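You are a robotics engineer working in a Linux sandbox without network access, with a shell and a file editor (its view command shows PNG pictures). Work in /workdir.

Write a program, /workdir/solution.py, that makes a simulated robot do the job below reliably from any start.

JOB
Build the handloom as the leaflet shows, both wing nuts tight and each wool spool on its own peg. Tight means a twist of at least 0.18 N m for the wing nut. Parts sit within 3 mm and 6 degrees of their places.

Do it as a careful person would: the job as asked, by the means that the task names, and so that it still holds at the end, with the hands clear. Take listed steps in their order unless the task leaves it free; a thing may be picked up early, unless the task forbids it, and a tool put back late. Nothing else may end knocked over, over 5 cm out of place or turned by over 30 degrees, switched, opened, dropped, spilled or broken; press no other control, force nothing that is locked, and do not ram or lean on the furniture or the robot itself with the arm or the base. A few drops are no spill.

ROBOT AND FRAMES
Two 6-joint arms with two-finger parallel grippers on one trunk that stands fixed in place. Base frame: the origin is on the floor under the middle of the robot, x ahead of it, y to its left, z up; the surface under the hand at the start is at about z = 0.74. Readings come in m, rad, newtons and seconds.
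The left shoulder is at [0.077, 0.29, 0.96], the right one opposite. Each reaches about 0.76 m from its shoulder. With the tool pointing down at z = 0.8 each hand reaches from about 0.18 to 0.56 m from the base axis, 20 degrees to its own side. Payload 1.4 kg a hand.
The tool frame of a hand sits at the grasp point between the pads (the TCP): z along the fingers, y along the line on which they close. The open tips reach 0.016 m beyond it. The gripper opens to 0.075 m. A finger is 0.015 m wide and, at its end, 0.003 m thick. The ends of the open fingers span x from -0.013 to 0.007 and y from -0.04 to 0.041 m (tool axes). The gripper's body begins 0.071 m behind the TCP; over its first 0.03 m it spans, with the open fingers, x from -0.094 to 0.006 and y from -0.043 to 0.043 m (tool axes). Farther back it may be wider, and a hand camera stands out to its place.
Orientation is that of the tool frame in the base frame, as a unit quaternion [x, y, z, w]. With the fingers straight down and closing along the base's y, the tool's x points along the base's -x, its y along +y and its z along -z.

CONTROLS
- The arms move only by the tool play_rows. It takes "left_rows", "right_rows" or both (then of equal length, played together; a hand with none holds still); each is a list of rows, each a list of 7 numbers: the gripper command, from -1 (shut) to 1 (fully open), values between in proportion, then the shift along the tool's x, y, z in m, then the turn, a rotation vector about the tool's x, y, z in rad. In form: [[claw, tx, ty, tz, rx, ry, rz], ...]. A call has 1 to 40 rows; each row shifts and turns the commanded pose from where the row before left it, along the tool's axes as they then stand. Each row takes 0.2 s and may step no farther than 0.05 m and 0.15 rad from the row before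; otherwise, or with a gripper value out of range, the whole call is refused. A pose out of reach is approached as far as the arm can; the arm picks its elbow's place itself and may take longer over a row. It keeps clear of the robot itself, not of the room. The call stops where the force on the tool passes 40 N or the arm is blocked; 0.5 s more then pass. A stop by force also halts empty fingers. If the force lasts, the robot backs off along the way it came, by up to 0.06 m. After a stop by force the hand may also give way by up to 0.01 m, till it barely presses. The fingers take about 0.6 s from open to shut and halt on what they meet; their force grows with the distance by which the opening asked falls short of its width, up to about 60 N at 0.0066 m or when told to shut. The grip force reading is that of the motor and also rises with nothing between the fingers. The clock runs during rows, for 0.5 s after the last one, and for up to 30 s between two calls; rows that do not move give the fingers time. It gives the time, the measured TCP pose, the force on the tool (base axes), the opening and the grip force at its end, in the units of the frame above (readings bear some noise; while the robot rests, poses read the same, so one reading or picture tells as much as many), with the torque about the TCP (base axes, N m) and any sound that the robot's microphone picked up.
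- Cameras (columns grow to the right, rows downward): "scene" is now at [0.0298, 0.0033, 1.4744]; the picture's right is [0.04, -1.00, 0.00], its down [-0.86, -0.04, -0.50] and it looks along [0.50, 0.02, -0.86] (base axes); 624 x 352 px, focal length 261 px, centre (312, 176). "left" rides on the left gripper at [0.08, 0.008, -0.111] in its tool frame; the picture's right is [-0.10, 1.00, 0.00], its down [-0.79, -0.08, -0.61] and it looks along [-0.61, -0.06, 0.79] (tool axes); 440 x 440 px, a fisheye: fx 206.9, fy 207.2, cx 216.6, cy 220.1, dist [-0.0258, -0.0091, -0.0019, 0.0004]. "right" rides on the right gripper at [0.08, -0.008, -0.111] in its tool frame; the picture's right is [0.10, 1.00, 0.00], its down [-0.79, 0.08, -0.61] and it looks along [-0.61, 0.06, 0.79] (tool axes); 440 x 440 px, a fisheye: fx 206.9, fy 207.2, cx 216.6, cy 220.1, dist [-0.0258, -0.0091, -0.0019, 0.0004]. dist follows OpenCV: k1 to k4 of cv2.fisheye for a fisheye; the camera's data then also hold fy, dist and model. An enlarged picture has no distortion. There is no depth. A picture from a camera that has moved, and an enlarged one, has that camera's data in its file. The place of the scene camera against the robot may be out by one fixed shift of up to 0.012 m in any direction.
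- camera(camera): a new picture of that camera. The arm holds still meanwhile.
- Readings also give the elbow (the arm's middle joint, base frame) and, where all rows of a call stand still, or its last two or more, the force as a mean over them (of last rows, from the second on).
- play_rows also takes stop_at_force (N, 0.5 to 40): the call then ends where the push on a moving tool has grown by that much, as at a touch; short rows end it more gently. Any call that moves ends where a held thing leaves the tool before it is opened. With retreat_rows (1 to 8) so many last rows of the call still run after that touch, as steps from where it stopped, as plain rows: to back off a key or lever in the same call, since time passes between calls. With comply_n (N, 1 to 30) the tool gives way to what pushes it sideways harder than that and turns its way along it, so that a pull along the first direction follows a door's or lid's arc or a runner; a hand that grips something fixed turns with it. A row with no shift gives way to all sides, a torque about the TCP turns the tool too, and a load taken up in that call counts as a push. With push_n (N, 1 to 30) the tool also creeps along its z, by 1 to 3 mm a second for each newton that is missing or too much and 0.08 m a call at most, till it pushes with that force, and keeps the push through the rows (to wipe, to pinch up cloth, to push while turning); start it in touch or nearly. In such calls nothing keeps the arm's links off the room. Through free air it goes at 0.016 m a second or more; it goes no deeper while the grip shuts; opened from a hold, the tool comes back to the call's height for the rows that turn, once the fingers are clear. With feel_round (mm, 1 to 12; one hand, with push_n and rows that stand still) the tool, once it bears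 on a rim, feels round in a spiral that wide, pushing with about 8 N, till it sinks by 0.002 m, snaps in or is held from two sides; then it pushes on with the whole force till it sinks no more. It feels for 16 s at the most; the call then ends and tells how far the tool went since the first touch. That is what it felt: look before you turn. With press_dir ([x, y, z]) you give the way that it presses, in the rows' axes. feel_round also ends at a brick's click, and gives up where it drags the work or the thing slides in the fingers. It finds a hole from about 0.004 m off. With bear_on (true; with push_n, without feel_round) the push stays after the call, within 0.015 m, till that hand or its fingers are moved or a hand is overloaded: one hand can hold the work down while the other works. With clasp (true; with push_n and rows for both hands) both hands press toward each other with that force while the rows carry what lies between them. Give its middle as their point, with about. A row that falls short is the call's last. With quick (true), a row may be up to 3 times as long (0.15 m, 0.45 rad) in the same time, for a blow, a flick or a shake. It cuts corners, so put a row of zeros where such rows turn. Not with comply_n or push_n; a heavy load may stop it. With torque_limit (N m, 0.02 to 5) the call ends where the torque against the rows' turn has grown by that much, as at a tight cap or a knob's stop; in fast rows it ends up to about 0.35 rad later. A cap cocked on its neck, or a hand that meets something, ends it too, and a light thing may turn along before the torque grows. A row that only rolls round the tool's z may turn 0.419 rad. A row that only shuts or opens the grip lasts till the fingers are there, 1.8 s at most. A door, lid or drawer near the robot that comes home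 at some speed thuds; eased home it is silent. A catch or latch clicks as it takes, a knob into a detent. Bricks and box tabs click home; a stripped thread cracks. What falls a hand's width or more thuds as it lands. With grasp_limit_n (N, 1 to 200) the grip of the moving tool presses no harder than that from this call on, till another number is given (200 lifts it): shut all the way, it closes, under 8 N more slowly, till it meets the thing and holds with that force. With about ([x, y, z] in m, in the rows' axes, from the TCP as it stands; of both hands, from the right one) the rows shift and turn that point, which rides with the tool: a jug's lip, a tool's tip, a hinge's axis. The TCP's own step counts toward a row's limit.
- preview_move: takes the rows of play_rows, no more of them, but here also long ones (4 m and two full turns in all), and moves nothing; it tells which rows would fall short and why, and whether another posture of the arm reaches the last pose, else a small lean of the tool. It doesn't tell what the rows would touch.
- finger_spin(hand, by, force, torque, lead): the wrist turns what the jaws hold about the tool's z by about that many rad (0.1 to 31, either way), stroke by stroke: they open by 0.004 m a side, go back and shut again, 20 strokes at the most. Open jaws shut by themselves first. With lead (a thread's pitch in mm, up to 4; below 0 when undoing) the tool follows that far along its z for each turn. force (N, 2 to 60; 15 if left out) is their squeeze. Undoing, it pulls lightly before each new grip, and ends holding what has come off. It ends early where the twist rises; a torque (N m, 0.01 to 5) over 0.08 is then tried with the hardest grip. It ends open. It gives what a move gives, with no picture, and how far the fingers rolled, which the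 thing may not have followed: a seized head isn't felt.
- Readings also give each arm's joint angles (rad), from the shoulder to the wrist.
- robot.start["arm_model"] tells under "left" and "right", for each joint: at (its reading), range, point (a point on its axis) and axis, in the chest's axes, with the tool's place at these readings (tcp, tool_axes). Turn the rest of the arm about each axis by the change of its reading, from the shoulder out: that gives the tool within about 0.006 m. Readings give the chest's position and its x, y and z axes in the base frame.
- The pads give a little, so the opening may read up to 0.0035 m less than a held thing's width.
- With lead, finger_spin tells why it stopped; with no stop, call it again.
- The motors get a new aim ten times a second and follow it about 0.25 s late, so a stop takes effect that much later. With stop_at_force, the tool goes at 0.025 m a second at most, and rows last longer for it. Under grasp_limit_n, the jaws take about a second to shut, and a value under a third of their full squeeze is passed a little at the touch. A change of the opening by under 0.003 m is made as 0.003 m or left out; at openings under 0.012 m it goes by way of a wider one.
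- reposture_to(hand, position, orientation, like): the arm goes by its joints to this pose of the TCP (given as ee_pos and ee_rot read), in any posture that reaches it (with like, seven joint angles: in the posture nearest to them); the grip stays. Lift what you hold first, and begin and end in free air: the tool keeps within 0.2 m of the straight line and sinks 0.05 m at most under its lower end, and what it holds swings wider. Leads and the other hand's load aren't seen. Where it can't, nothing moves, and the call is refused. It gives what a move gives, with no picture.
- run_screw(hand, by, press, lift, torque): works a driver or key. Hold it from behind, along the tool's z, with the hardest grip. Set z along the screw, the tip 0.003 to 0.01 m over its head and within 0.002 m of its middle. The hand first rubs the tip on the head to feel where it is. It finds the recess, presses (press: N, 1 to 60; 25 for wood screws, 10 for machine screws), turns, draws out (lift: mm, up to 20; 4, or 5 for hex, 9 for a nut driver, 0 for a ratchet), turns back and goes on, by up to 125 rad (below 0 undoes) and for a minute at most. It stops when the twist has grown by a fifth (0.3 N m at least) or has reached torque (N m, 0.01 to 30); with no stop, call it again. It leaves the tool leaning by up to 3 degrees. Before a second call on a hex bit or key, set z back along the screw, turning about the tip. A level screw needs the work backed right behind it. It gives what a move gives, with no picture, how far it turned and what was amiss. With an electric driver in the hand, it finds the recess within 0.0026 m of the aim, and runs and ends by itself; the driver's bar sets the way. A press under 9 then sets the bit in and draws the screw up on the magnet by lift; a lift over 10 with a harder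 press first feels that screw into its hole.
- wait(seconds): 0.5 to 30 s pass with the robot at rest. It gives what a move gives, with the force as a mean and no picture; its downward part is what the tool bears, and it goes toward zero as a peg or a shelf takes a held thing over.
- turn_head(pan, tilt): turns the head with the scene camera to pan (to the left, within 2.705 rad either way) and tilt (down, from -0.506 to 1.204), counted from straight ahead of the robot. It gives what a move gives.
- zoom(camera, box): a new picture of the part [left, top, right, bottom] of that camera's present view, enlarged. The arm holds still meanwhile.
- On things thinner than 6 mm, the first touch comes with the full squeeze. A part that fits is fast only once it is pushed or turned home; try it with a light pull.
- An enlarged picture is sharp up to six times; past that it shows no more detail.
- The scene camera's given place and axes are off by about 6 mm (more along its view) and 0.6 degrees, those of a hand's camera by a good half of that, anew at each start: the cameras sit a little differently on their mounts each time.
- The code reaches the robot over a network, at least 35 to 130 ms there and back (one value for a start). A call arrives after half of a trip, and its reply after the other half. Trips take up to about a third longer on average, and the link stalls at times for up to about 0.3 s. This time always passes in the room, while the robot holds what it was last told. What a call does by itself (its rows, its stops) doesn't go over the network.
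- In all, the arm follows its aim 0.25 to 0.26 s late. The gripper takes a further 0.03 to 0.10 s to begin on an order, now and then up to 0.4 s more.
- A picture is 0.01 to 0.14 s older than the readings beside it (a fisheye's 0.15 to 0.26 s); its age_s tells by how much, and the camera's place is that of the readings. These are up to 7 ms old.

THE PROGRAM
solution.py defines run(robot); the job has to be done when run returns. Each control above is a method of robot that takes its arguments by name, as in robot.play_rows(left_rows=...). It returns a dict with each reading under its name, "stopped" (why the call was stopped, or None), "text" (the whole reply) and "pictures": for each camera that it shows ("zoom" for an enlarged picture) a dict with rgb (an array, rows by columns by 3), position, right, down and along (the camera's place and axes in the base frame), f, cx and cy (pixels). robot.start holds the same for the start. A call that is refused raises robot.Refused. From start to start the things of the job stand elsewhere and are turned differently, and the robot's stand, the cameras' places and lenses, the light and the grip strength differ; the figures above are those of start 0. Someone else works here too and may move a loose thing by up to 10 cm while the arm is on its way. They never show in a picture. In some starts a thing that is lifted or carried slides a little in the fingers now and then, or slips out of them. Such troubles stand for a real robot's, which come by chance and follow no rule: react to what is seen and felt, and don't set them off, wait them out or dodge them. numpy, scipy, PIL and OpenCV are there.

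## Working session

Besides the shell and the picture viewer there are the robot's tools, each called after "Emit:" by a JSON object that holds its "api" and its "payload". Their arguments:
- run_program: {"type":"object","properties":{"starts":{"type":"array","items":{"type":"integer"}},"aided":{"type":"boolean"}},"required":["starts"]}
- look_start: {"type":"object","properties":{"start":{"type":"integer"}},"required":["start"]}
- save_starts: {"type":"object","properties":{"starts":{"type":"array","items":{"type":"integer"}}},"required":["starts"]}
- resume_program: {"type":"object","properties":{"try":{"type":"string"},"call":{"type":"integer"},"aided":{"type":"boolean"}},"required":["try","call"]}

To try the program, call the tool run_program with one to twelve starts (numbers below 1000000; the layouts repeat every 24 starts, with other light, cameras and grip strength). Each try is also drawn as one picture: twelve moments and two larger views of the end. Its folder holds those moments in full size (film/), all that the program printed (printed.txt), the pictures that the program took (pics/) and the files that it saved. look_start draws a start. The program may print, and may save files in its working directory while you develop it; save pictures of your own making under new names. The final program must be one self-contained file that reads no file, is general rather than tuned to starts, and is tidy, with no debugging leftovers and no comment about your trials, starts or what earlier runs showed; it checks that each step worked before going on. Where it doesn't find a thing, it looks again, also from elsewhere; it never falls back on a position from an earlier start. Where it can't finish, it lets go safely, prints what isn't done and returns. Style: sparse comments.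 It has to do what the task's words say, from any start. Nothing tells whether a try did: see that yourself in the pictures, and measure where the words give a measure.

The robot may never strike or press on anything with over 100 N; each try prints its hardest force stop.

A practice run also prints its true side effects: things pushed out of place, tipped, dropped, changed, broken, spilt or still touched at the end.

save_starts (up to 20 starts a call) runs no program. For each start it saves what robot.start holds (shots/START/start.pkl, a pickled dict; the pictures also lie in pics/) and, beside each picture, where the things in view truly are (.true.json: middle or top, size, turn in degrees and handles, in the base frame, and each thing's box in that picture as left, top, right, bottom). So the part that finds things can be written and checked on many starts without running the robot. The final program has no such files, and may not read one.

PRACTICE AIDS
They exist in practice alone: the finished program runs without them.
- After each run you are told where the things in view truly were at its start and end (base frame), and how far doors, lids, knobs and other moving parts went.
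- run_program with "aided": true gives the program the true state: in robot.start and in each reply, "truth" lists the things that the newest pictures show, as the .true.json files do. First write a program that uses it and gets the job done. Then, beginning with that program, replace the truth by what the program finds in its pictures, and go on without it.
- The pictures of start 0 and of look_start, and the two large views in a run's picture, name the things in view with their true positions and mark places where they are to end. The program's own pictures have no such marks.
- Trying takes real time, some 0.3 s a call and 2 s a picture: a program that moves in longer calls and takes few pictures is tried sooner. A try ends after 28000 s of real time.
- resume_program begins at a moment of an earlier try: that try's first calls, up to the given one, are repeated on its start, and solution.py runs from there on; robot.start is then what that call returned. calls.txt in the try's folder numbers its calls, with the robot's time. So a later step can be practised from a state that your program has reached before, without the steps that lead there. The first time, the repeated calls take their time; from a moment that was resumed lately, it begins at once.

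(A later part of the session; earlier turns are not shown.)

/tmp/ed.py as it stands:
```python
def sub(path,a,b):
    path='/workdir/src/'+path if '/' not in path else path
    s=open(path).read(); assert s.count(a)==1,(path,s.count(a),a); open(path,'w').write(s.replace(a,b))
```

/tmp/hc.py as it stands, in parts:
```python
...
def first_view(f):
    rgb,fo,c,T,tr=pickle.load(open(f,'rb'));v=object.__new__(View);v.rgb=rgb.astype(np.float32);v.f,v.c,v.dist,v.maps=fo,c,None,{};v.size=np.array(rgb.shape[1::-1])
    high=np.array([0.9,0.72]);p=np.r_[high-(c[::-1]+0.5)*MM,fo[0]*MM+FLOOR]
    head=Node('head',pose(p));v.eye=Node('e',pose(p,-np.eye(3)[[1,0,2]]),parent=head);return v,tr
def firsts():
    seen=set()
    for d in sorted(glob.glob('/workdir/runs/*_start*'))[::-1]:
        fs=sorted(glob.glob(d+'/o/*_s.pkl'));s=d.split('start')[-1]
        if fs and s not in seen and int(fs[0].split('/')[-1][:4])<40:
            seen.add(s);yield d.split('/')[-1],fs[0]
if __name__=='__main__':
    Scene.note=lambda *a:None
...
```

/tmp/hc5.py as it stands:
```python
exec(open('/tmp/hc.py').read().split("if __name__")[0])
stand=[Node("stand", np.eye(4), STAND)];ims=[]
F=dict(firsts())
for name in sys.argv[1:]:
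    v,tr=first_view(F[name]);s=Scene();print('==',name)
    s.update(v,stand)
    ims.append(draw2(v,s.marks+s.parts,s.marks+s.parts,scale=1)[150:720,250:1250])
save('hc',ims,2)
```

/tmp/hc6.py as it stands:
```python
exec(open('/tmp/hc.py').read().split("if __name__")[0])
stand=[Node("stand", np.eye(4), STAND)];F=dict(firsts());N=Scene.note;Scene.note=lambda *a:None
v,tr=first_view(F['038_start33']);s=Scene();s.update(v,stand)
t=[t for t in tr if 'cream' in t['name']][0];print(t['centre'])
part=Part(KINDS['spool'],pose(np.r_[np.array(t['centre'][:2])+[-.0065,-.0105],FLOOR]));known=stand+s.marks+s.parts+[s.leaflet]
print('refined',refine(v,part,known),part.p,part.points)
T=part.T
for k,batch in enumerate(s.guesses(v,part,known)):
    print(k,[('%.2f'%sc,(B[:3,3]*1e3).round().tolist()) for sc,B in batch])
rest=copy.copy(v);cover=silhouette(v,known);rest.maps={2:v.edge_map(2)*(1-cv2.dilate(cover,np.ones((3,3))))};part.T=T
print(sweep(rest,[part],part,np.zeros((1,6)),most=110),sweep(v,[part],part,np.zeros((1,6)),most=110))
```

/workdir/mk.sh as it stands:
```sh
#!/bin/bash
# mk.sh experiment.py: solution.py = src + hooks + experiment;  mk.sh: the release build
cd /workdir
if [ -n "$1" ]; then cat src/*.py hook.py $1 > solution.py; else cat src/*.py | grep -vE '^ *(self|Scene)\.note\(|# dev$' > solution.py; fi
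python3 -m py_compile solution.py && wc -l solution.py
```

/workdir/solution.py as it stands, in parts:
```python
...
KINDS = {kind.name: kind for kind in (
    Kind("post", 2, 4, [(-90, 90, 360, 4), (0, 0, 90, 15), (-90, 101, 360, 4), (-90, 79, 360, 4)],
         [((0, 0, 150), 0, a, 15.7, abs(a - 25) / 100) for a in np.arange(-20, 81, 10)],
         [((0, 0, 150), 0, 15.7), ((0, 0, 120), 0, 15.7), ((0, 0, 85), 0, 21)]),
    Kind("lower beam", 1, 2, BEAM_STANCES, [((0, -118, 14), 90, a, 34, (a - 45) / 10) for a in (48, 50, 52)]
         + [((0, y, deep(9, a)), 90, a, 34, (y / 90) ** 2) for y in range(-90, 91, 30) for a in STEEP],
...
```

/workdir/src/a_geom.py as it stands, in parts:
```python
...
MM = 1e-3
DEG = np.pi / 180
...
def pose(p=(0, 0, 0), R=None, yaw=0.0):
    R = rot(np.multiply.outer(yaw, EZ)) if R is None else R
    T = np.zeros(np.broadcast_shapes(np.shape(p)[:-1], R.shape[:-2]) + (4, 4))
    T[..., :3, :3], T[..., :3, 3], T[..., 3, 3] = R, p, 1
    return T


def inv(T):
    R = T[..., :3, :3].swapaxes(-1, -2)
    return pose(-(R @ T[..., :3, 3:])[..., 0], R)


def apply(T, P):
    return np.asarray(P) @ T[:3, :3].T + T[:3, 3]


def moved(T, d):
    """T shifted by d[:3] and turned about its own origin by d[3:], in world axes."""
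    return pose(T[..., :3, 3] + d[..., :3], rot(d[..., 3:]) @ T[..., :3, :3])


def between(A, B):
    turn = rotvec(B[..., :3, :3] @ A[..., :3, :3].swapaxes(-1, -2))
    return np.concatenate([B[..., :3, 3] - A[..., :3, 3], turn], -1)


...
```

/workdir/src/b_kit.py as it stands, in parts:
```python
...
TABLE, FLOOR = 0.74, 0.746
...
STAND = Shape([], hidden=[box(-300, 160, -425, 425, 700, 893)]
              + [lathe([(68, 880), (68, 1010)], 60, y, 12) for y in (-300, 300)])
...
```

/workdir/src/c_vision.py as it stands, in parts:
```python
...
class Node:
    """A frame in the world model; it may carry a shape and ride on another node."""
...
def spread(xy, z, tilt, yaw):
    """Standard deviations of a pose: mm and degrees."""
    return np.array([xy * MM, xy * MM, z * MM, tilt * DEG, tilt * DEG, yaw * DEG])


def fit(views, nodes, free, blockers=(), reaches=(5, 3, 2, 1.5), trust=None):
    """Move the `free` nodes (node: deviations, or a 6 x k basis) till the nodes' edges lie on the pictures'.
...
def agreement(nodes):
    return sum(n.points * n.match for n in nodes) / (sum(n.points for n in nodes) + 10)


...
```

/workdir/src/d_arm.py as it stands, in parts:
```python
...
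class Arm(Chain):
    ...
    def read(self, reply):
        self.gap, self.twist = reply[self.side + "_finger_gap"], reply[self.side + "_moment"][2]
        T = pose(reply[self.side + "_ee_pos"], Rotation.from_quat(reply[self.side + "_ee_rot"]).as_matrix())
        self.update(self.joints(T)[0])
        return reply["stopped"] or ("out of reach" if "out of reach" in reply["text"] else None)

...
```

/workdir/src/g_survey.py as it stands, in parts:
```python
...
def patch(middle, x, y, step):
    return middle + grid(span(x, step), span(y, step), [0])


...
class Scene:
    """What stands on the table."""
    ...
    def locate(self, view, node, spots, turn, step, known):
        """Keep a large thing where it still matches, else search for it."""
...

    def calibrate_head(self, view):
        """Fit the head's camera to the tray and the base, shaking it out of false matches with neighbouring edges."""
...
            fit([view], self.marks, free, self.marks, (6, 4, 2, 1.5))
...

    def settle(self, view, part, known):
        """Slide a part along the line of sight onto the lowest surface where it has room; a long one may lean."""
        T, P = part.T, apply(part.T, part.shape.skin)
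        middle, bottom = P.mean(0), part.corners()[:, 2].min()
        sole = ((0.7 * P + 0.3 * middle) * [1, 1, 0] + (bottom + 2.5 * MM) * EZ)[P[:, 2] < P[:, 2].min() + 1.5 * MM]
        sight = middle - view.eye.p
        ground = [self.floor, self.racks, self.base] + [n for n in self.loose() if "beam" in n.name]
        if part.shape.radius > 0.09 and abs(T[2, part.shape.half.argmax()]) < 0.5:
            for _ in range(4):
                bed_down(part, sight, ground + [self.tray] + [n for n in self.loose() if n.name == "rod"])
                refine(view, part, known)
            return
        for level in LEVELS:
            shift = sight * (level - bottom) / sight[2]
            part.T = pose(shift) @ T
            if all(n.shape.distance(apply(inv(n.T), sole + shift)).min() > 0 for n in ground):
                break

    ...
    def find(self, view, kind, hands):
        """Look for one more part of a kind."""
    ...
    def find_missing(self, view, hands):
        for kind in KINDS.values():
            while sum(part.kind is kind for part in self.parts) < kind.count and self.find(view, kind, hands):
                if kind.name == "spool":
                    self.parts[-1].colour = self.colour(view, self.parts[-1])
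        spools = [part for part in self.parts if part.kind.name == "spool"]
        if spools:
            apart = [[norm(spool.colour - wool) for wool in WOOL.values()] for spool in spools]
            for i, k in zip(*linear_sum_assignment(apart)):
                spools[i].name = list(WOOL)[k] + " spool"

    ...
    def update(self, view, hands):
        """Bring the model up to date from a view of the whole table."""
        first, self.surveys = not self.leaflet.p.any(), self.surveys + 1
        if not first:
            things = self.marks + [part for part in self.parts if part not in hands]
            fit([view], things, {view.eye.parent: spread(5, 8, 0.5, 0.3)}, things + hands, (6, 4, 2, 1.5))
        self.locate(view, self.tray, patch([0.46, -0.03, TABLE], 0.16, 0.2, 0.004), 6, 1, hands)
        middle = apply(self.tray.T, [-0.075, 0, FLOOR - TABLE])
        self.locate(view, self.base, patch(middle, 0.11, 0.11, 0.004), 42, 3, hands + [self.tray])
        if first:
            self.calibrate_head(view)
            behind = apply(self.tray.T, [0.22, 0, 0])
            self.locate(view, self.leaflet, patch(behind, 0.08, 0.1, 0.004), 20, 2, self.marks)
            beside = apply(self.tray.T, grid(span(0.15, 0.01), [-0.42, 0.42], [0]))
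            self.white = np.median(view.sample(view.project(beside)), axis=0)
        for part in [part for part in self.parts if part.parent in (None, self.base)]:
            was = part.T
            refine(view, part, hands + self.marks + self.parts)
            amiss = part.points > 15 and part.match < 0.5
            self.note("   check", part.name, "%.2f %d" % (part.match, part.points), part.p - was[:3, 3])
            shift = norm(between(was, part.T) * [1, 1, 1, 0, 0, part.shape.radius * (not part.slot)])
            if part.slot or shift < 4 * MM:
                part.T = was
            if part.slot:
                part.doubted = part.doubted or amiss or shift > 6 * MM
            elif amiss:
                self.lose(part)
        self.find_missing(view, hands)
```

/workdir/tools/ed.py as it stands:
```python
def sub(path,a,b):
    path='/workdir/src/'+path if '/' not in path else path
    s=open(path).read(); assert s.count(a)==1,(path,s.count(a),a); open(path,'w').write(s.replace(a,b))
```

View /workdir/v/hc.png

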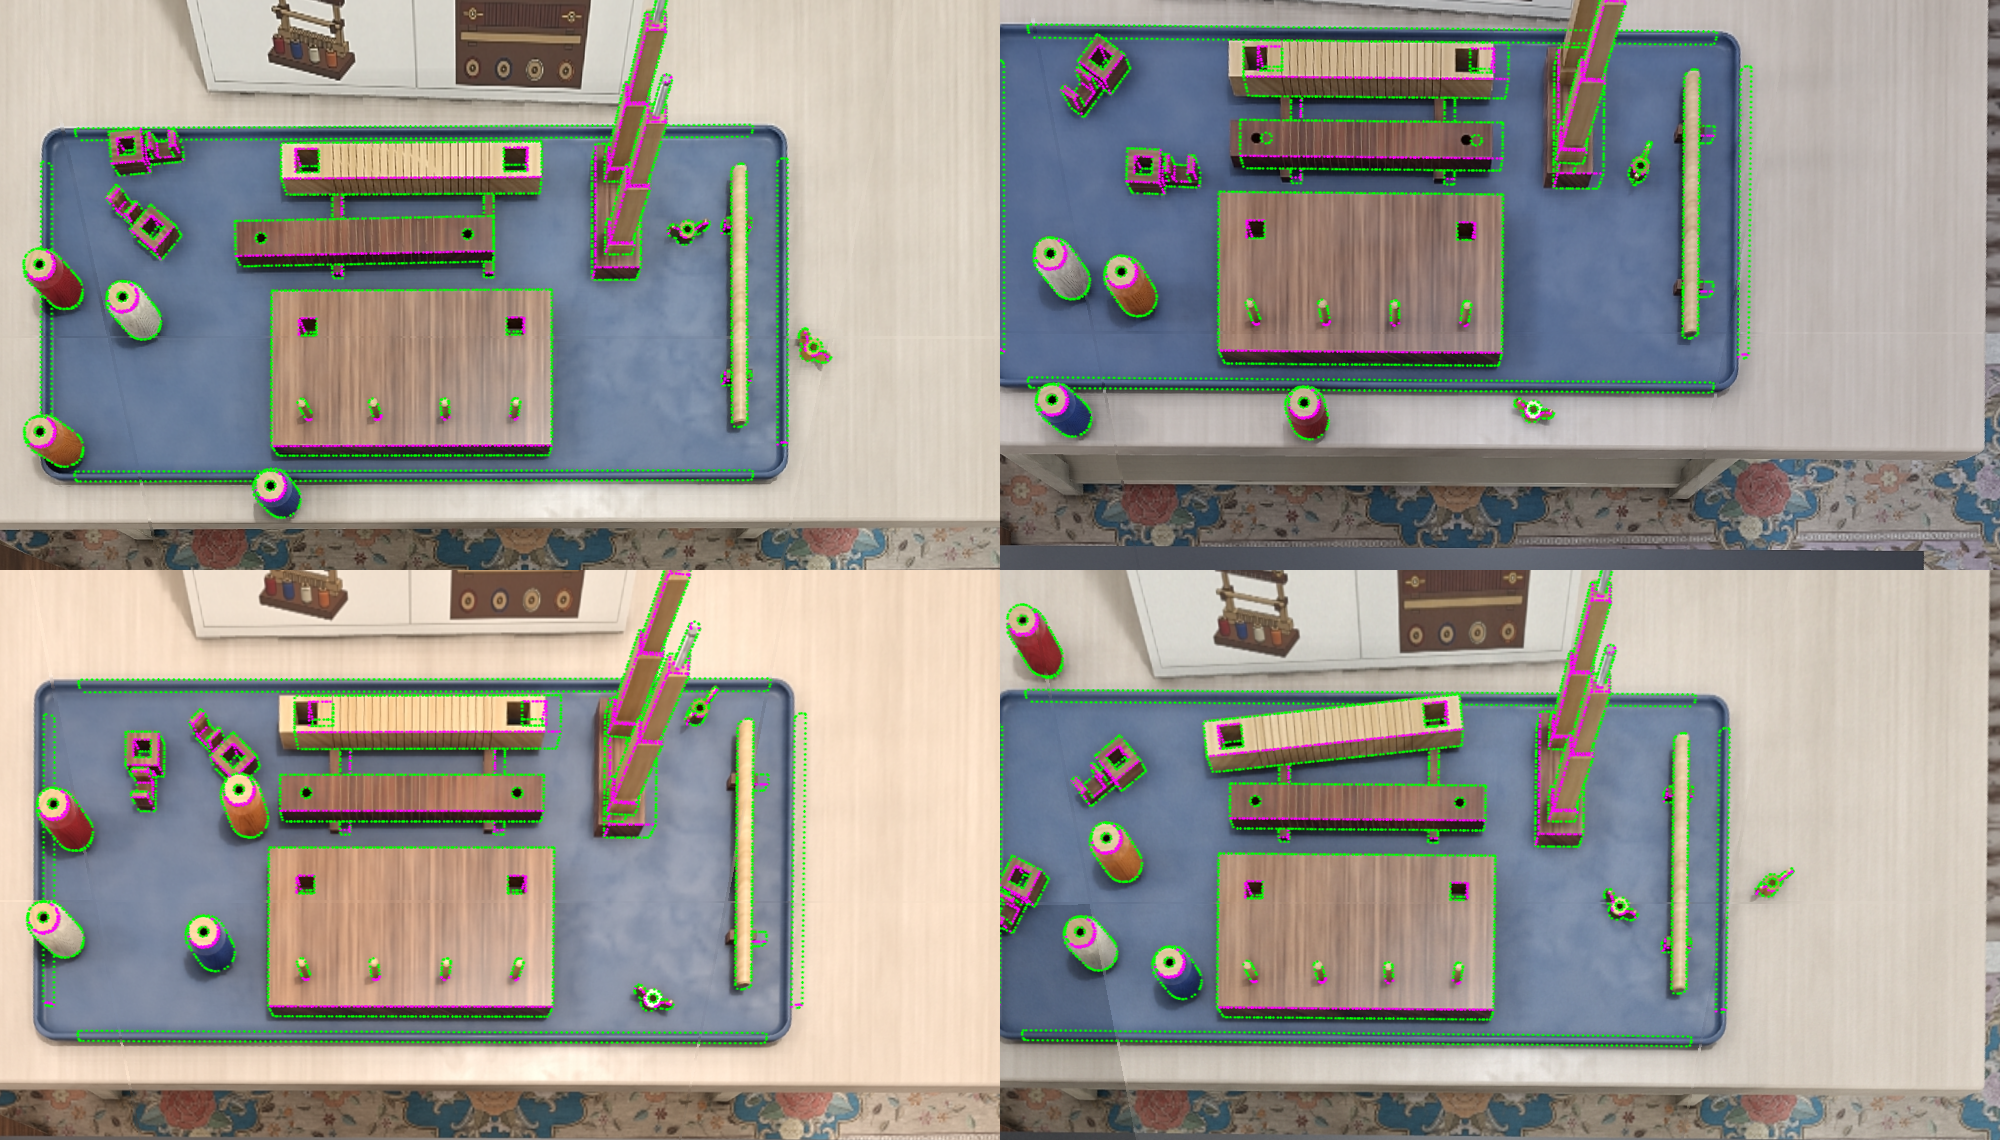

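```bash
cd /workdir && cat > /tmp/e5.py <<'EOF'
exec(open('/tmp/ed.py').read())
s=open('/workdir/src/g_survey.py').read()
a=s.index('    def calibrate_head');b=s.index('    def settle')
new='''    def calibrate_head(self, view):
        """Fit the head's camera to the tray and the base, shaking it out of false matches with neighbouring edges."""
        head, place, flat = view.eye.parent, view.eye.p, spread(9, 0.01, 0.01, 1)
        free = {head: spread(0.1, 8, 0.6, 0.01), self.tray: flat, self.base: flat}
        found = [(0, head.T, self.tray.T, self.base.T)]
        for step, *shifts in self.rng.normal(size=(160, 3, 6)):
            sight = place - self.tray.p
            step *= spread(0, 10, 0.7, 0)
            head.T = moved(head.T, step)
            slide = np.cross(sight, step[3:]) - step[2] * sight / sight[2]
            for node, shift in zip((self.tray, self.base), shifts):
                node.T = pose((slide + 2 * MM * np.sinh(1.3 * shift[:3])) * [1, 1, 0]) @ node.T
            fit([view], self.marks, free, self.marks, (6, 4, 2, 1.5))
            found.append((agreement(self.marks), head.T, self.tray.T, self.base.T))
            _, head.T, self.tray.T, self.base.T = max(found, key=lambda f: f[0])

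'''
open('/workdir/src/g_survey.py','w').write(s[:a]+new+s[b:])
EOF
python3 /tmp/e5.py
cat > /tmp/hc3.py <<'EOF'
exec(open('/tmp/hc.py').read().split("if __name__")[0])
Scene.note=lambda *a:None
stand=[Node("stand", np.eye(4), STAND)];n=0
for name,f in list(firsts())[int(sys.argv[1])::2]:
    v,tr=first_view(f);s=Scene();h=v.eye.parent
    s.locate(v, s.tray, patch([0.46, -0.03, TABLE], 0.16, 0.2, 0.004), 6, 1, stand)
    s.locate(v, s.base, patch(apply(s.tray.T, [-0.075, 0, FLOOR - TABLE]), 0.11, 0.11, 0.004), 42, 3, stand + [s.tray])
    T0=[n.T for n in (h,s.tray,s.base)];out=[];bad=0
    for seed in (0,1):
        h.T,s.tray.T,s.base.T=T0;s.rng=np.random.default_rng(seed);t0=time.time()
        s.calibrate_head(v);fit([v],s.marks,{h:spread(.01,.01,.001,.001)},s.marks,(2,1.5))
        e=between(T0[0],h.T);b=(inv(s.tray.T)@s.base.T);bad|=np.hypot(b[0,3]*1e3+74.6,b[1,3]*1e3)>1
        out.append('%.2f %.2f %.2f z%5.1f t%5.2f %5.2f %5.2f b%5.1f %4.1f %.1fs'%(s.tray.match,s.racks.match,s.base.match,e[2]*1e3,e[3]/DEG,e[4]/DEG,e[5]/DEG,b[0,3]*1e3+75,b[1,3]*1e3,time.time()-t0))
    if bad: print(name[4:].ljust(7),' | '.join(out),flush=True)
print('done')
EOF
(./py /tmp/hc3.py 0 > /tmp/hc0.txt 2>&1 & ./py /tmp/hc3.py 1 > /tmp/hc1.txt 2>&1; wait); cat /tmp/hc0.txt /tmp/hc1.txt
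```

```text
start68 0.85 0.73 0.44 z  6.0 t 0.16 -0.24  0.01 b-73.8 -9.1 8.2s | 0.87 0.74 0.95 z  6.3 t 0.12 -0.21 -0.01 b  0.5 -0.2 7.6s
start66 0.90 0.67 0.34 z  1.9 t-0.53  0.28  0.01 b-14.8  6.9 7.5s | 0.90 0.67 0.95 z  1.8 t-0.55  0.26  0.00 b  0.3  0.1 8.3s
start64 0.87 0.72 0.72 z  0.6 t 0.10  0.08  0.01 b  0.4 -8.4 7.6s | 0.88 0.71 0.91 z  0.6 t 0.09  0.07 -0.02 b  0.3 -0.4 7.6s
start54 0.75 0.63 0.54 z -0.2 t 0.70 -0.48 -0.00 b-13.6  0.1 7.4s | 0.74 0.64 0.92 z -0.1 t 0.69 -0.48  0.00 b  0.6  0.2 7.3s
start47 0.76 0.61 0.48 z -5.7 t 0.09  0.40 -0.02 b-25.0  0.1 6.4s | 0.78 0.61 0.92 z -6.0 t 0.09  0.36 -0.01 b  0.6  0.2 6.9s
start43 0.87 0.62 0.32 z -4.6 t-0.18  0.22 -0.01 b-39.7 -0.2 7.1s | 0.88 0.62 0.91 z -4.4 t-0.20  0.25  0.00 b  0.5 -0.1 7.8s
start39 0.89 0.64 0.55 z  6.9 t-0.44  0.29 -0.00 b-24.9 -0.1 7.3s | 0.90 0.63 0.93 z  7.1 t-0.46  0.30 -0.01 b  0.4 -0.1 7.5s
start33 0.82 0.67 0.31 z -4.4 t 0.17 -0.37 -0.02 b-14.4 25.7 7.4s | 0.82 0.67 0.93 z -4.1 t 0.18 -0.35 -0.00 b  0.5  0.0 7.5s
start29 0.84 0.71 0.48 z  6.3 t-0.47  0.06  0.01 b-29.1 -0.0 7.4s | 0.83 0.71 0.89 z  6.3 t-0.45  0.06  0.00 b  0.5 -0.1 7.6s
start25 0.85 0.56 0.52 z -3.0 t 0.15  0.79 -0.00 b-24.9  0.2 7.3s | 0.84 0.55 0.92 z -3.0 t 0.16  0.78  0.01 b  0.6  0.1 7.8s
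start36 0.80 0.71 0.55 z  0.5 t-0.27 -0.20  0.00 b-24.8 -0.3 10.3s | 0.82 0.71 0.92 z  0.7 t-0.27 -0.20 -0.00 b  0.4 -0.3 7.1s
start32 0.86 0.73 0.51 z  7.7 t-0.21  0.47 -0.01 b-24.9 -0.0 7.8s | 0.86 0.73 0.90 z  8.0 t-0.21  0.49 -0.01 b  0.6 -0.1 8.2s
start5  0.78 0.73 0.54 z  4.7 t 0.22  0.17  0.00 b-24.8  0.1 7.5s | 0.80 0.73 0.93 z  4.8 t 0.24  0.17  0.01 b  0.5 -0.0 8.3s
start20 0.84 0.69 0.91 z -8.6 t 0.12  0.43 -0.00 b  0.3 -0.2 8.9s | 0.83 0.59 0.92 z -9.2 t 0.14  0.34 -0.01 b  4.1 -0.2 6.8s
start18 0.88 0.66 0.77 z  5.2 t 0.21  0.45 -0.01 b -4.4  7.3 7.9s | 0.88 0.65 0.81 z  5.0 t 0.20  0.43  0.00 b -4.4  0.0 7.9s
start13 0.81 0.55 0.89 z -0.6 t 0.46 -0.49  0.01 b  4.0 -0.1 8.0s | 0.81 0.55 0.89 z -0.5 t 0.47 -0.47  0.00 b  4.0 -0.1 8.4s
start9  0.83 0.70 0.71 z -3.3 t 0.00  0.43 -0.03 b  0.3  4.2 7.3s | 0.83 0.71 0.93 z -3.3 t 0.01  0.43 -0.01 b  0.3  0.0 8.0s
start23 0.84 0.67 0.53 z -4.9 t-0.39  0.53  0.00 b-25.2  7.6 7.4s | 0.84 0.67 0.96 z -4.5 t-0.39  0.57 -0.00 b  0.2  0.0 7.5s
start19 0.83 0.57 0.52 z -8.7 t 0.50 -1.10 -0.01 b-19.4  0.4 6.9s | 0.80 0.62 0.89 z -1.1 t 0.57 -0.19  0.02 b  0.6  0.0 6.8s
start15 0.88 0.63 0.50 z  9.3 t-0.15  0.56 -0.00 b -4.5  5.3 7.9s | 0.89 0.63 0.94 z  9.3 t-0.17  0.55  0.00 b  0.3 -0.2 7.4s
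start11 0.82 0.61 0.68 z  2.6 t-0.28  0.17  0.00 b  0.6  5.6 7.1s | 0.82 0.61 0.92 z  2.2 t-0.28  0.12  0.00 b  0.5 -0.1 6.7s
done
start67 0.79 0.60 0.50 z  2.4 t 0.32  0.28 -0.00 b-15.1  0.1 8.9s | 0.79 0.61 0.92 z  2.3 t 0.37  0.26  0.01 b  0.8  0.0 7.5s
start49 0.80 0.62 0.55 z 11.0 t-0.26  0.15  0.01 b-28.9 -0.1 7.2s | 0.82 0.61 0.97 z 11.5 t-0.26  0.20  0.01 b  0.8 -0.1 7.5s
start46 0.89 0.71 0.52 z  6.0 t 0.15  0.36 -0.01 b-25.2 -0.0 7.3s | 0.89 0.70 0.95 z  5.9 t 0.14  0.35  0.00 b -0.0 -0.0 7.6s
start42 0.91 0.68 0.80 z -0.6 t 0.46  0.08  0.01 b  0.3  7.1 8.1s | 0.90 0.68 0.93 z -1.1 t 0.44  0.04  0.01 b  0.3  0.0 7.7s
start24 0.86 0.73 0.56 z -1.3 t 0.28  0.39 -0.01 b-28.7  0.0 7.2s | 0.86 0.73 0.95 z -1.0 t 0.26  0.42 -0.01 b  0.4  0.0 7.5s
start40 0.86 0.71 0.60 z  8.5 t 0.31  0.17 -0.00 b -4.4 -0.4 6.6s | 0.86 0.70 0.87 z  8.4 t 0.30  0.15 -0.00 b  0.3 -0.4 8.4s
start37 0.83 0.71 0.62 z -4.1 t 0.54  0.32 -0.01 b  0.4 42.9 9.4s | 0.82 0.71 0.92 z -3.9 t 0.51  0.32 -0.00 b  0.4 -0.2 7.1s
start35 0.91 0.60 0.48 z  0.1 t 0.44  0.31 -0.00 b-15.8  0.0 7.7s | 0.92 0.60 0.90 z  0.1 t 0.44  0.31  0.02 b  0.6 -0.0 7.5s
start31 0.75 0.52 0.82 z  2.4 t 0.71 -0.79 -0.00 b  1.8  7.2 8.3s | 0.84 0.61 0.93 z -2.4 t 0.32 -0.61  0.00 b  0.4 -0.2 7.7s
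start27 0.85 0.75 0.47 z -2.2 t 0.53  0.61 -0.00 b-29.3 -0.2 10.5s | 0.81 0.75 0.97 z -2.0 t 0.53  0.62 -0.02 b  0.6 -0.2 7.7s
start7  0.82 0.60 0.41 z -8.2 t-0.62  0.25 -0.01 b-14.5  5.6 7.7s | 0.82 0.60 0.91 z -8.4 t-0.62  0.23  0.00 b  0.4 -0.1 7.0s
start16 0.87 0.69 0.49 z-12.5 t 0.30  0.71  0.01 b-23.8 -0.1 7.1s | 0.89 0.69 0.92 z-12.4 t 0.31  0.71  0.00 b  0.3 -0.2 6.5s
start12 0.76 0.66 0.52 z-10.2 t 0.29  0.49 -0.00 b-26.1 -0.4 8.6s | 0.77 0.65 0.86 z-10.0 t 0.28  0.51  0.00 b  0.4 -0.3 7.7s
start6  0.92 0.69 0.78 z -2.8 t-0.13  1.13 -0.01 b  0.4  7.1 7.3s | 0.92 0.68 0.93 z -2.9 t-0.13  1.12 -0.00 b  0.4 -0.3 7.5s
start22 0.86 0.71 0.54 z 14.3 t 0.55  0.45 -0.02 b-25.3  0.1 7.5s | 0.87 0.71 0.87 z 14.4 t 0.55  0.46 -0.00 b  0.4  0.1 7.3s
start17 0.84 0.70 0.53 z -9.3 t 0.55  0.55 -0.02 b-29.2 -0.1 7.5s | 0.86 0.70 0.93 z -9.1 t 0.56  0.58 -0.01 b  0.4 -0.1 8.2s
start0  0.87 0.71 0.56 z  1.7 t 0.46  0.35 -0.02 b-28.9  0.0 6.6s | 0.87 0.70 0.90 z  1.5 t 0.48  0.33 -0.01 b  0.3 -0.1 6.7s
done
```

```bash
cd /workdir && cat > /tmp/e5.py <<'EOF'
s=open('/workdir/src/g_survey.py').read()
a=s.index('    def calibrate_head');b=s.index('    def settle')
new='''    def calibrate_head(self, view):
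        """Fit the head's camera to the tray and the base, shaking it out of false matches with neighbouring edges."""
        head, sight, flat = view.eye.parent, view.eye.p - self.tray.p, spread(9, 0.01, 0.01, 1)
        free = {head: spread(0.1, 8, 0.6, 0.01), self.tray: flat, self.base: flat}
        found = [(0, head.T, self.tray.T, self.base.T)]
        for shaken in [head, self.tray, head, self.base, head] * 40:
            step = self.rng.normal(size=6) * (spread(2, 10, 0.7, 0) if shaken is head else spread(7, 0, 0, 0))
            head.T = moved(head.T, step * [0, 0, 1, 1, 1, 0])
            slide = step[:3] + np.cross(sight, step[3:]) - step[2] * sight / sight[2]
            for node in (self.tray, self.base) if shaken is head else [shaken]:
                node.T = pose(slide * [1, 1, 0]) @ node.T
            fit([view], self.marks, free, self.marks, (6, 4, 2, 1.5))
            found.append((agreement(self.marks), head.T, self.tray.T, self.base.T))
            _, head.T, self.tray.T, self.base.T = max(found, key=lambda f: f[0])

'''
open('/workdir/src/g_survey.py','w').write(s[:a]+new+s[b:])
EOF
python3 /tmp/e5.py; sed -i 's/for seed in (0,1):/for seed in (0,):/' /tmp/hc3.py
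(./py /tmp/hc3.py 0 > /tmp/hc0.txt 2>&1 & ./py /tmp/hc3.py 1 > /tmp/hc1.txt 2>&1; wait); cat /tmp/hc0.txt /tmp/hc1.txt
```

```text
start18 0.88 0.66 0.81 z  5.0 t 0.20  0.43 -0.00 b -4.4  0.0 8.5s
start13 0.81 0.55 0.89 z -0.5 t 0.44 -0.47  0.01 b  4.1 -0.1 8.8s
done
start65 0.86 0.71 0.63 z -9.2 t 0.60  0.36 -0.00 b  0.5 24.7 8.2s
start6  0.92 0.69 0.80 z -2.8 t-0.13  1.13  0.00 b  0.4  7.1 9.6s
done
```

```bash
cd /workdir && cat > /tmp/e6.py <<'EOF'
exec(open('/tmp/ed.py').read())
sub('g_survey.py','''head, self.base, head] * 40:''','''head, self.base, head] * 20:''')
sub('g_survey.py','''        middle = apply(self.tray.T, [-0.075, 0, FLOOR - TABLE])
        self.locate(view, self.base, patch(middle, 0.11, 0.11, 0.004), 42, 3, hands + [self.tray])
        if first:
            self.calibrate_head(view)
''','''        spots = patch(apply(self.tray.T, [-0.075, 0, FLOOR - TABLE]), 0.11, 0.11, 0.004)
        for _ in range(2 * first):
            self.base.T = np.eye(4)
            self.locate(view, self.base, spots, 42, 3, hands + [self.tray])
            self.calibrate_head(view)
        self.locate(view, self.base, spots, 42, 3, hands + [self.tray])
        if first:
''')
EOF
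python3 /tmp/e6.py; cat > /tmp/hc7.py <<'EOF'
exec(open('/tmp/hc.py').read().split("if __name__")[0])
Scene.note=lambda *a:None
stand=[Node("stand", np.eye(4), STAND)]
Scene.find_missing=lambda *a:None
for name,f in list(firsts())[int(sys.argv[1])::2]:
    if name.split('start')[1] not in '18 13 65 6 3 17 49 4 16 12 20 0 24 31 35 63'.split(): continue
    v,tr=first_view(f);s=Scene();s.update(v,stand);b=inv(s.tray.T)@s.base.T
    print(name,'%.2f %.2f'%(s.tray.match,s.base.match),b[:2,3]*1e3,flush=True)
EOF
(./py /tmp/hc7.py 0 > /tmp/hc0.txt 2>&1 & ./py /tmp/hc7.py 1 > /tmp/hc1.txt 2>&1; wait); cat /tmp/hc0.txt /tmp/hc1.txt; ./py /tmp/hc6.py 2>&1 | head -3
```

```text
036_start3 0.83 0.95 [-74.29  -0.16]
036_start20 0.84 0.91 [-74.64  -0.2 ]
036_start18 0.88 0.81 [-79.36   0.  ]
036_start13 0.81 0.89 [-70.89  -0.14]
043_start65 0.70 0.96 [-74.47  -0.05]
043_start63 0.90 0.94 [-74.52  -0.02]
043_start49 0.81 0.97 [-74.22  -0.05]
038_start24 0.75 0.96 [-74.63  -0.05]
037_start35 0.91 0.90 [-74.37  -0.01]
037_start31 0.83 0.93 [-74.58  -0.11]
036_start4 0.80 0.96 [-74.34  -0.1 ]
036_start16 0.88 0.92 [-74.74  -0.2 ]
036_start12 0.77 0.86 [-74.53  -0.24]
035_start6 0.92 0.94 [-74.54  -0.29]
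035_start17 0.86 0.92 [-74.57  -0.14]
032_start0 0.87 0.90 [-74.61   0.  ]
[0.433, 0.306, 0.771]
refined 0.7857142857142857 [0.43 0.29 0.75] 81.0
0 []
```

```bash
cd /workdir && cat > /tmp/e7.py <<'EOF'
exec(open('/tmp/ed.py').read())
sub('g_survey.py','''        for kind in KINDS.values():
            while sum(part.kind is kind for part in self.parts) < kind.count and self.find(view, kind, hands):
                if kind.name == "spool":
''','''        """Look for the parts not yet known, and again for one that others found since may have masked."""
        tried = {}
        for kind in 2 * list(KINDS.values()):
            while sum(part.kind is kind for part in self.parts) < kind.count and tried.get(kind) != len(self.parts):
                tried[kind] = len(self.parts)
                if self.find(view, kind, hands) and kind.name == "spool":
''')
EOF
python3 /tmp/e7.py; ./py /tmp/hc5.py 038_start33 043_start61 | grep -E "==|find (spool|nut)" | cut -c1-100; ./mk.sh && python3 tools/lint.py; awk 'length>120' solution.py; grep -nE "note\(|# dev|pickle|open\(" solution.py; cp solution.py old/release_2.py
```

```text
== 038_start33
   find spool 0.88 [307.0, 230.0, 771.0, 0]
   find spool 0.83 [452.0, 142.0, 771.0, 0]
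   find spool 0.76 [695.0, 219.0, 765.0, 0]
   find spool 0.41 [237.0, -689.0, 765.0, 0]
   find nut 0.80 [427.0, -515.0, 749.0, 0]
   find nut 0.75 [258.0, -256.0, 749.0, 0]
   find spool 0.71 [426.0, 293.0, 771.0, 0]
== 043_start61
   find spool 0.83 [365.0, 182.0, 771.0, 0]
   find spool 0.81 [564.0, 245.0, 771.0, 0]
   find spool 0.77 [298.0, 289.0, 771.0, 0]
   find spool 0.74 [493.0, 297.0, 771.0, 0]
   find nut 0.79 [301.0, -302.0, 755.0, 0]
   find nut 0.48 [551.0, -112.0, 785.0, 0]
2155 solution.py
unused top ['run']
unused attrs set()
unused methods []
self attrs never set set()
calibrate unused {'self'}
steer unused {'self'}
in_hand unused {'self'}
swing unused {'self'}
```

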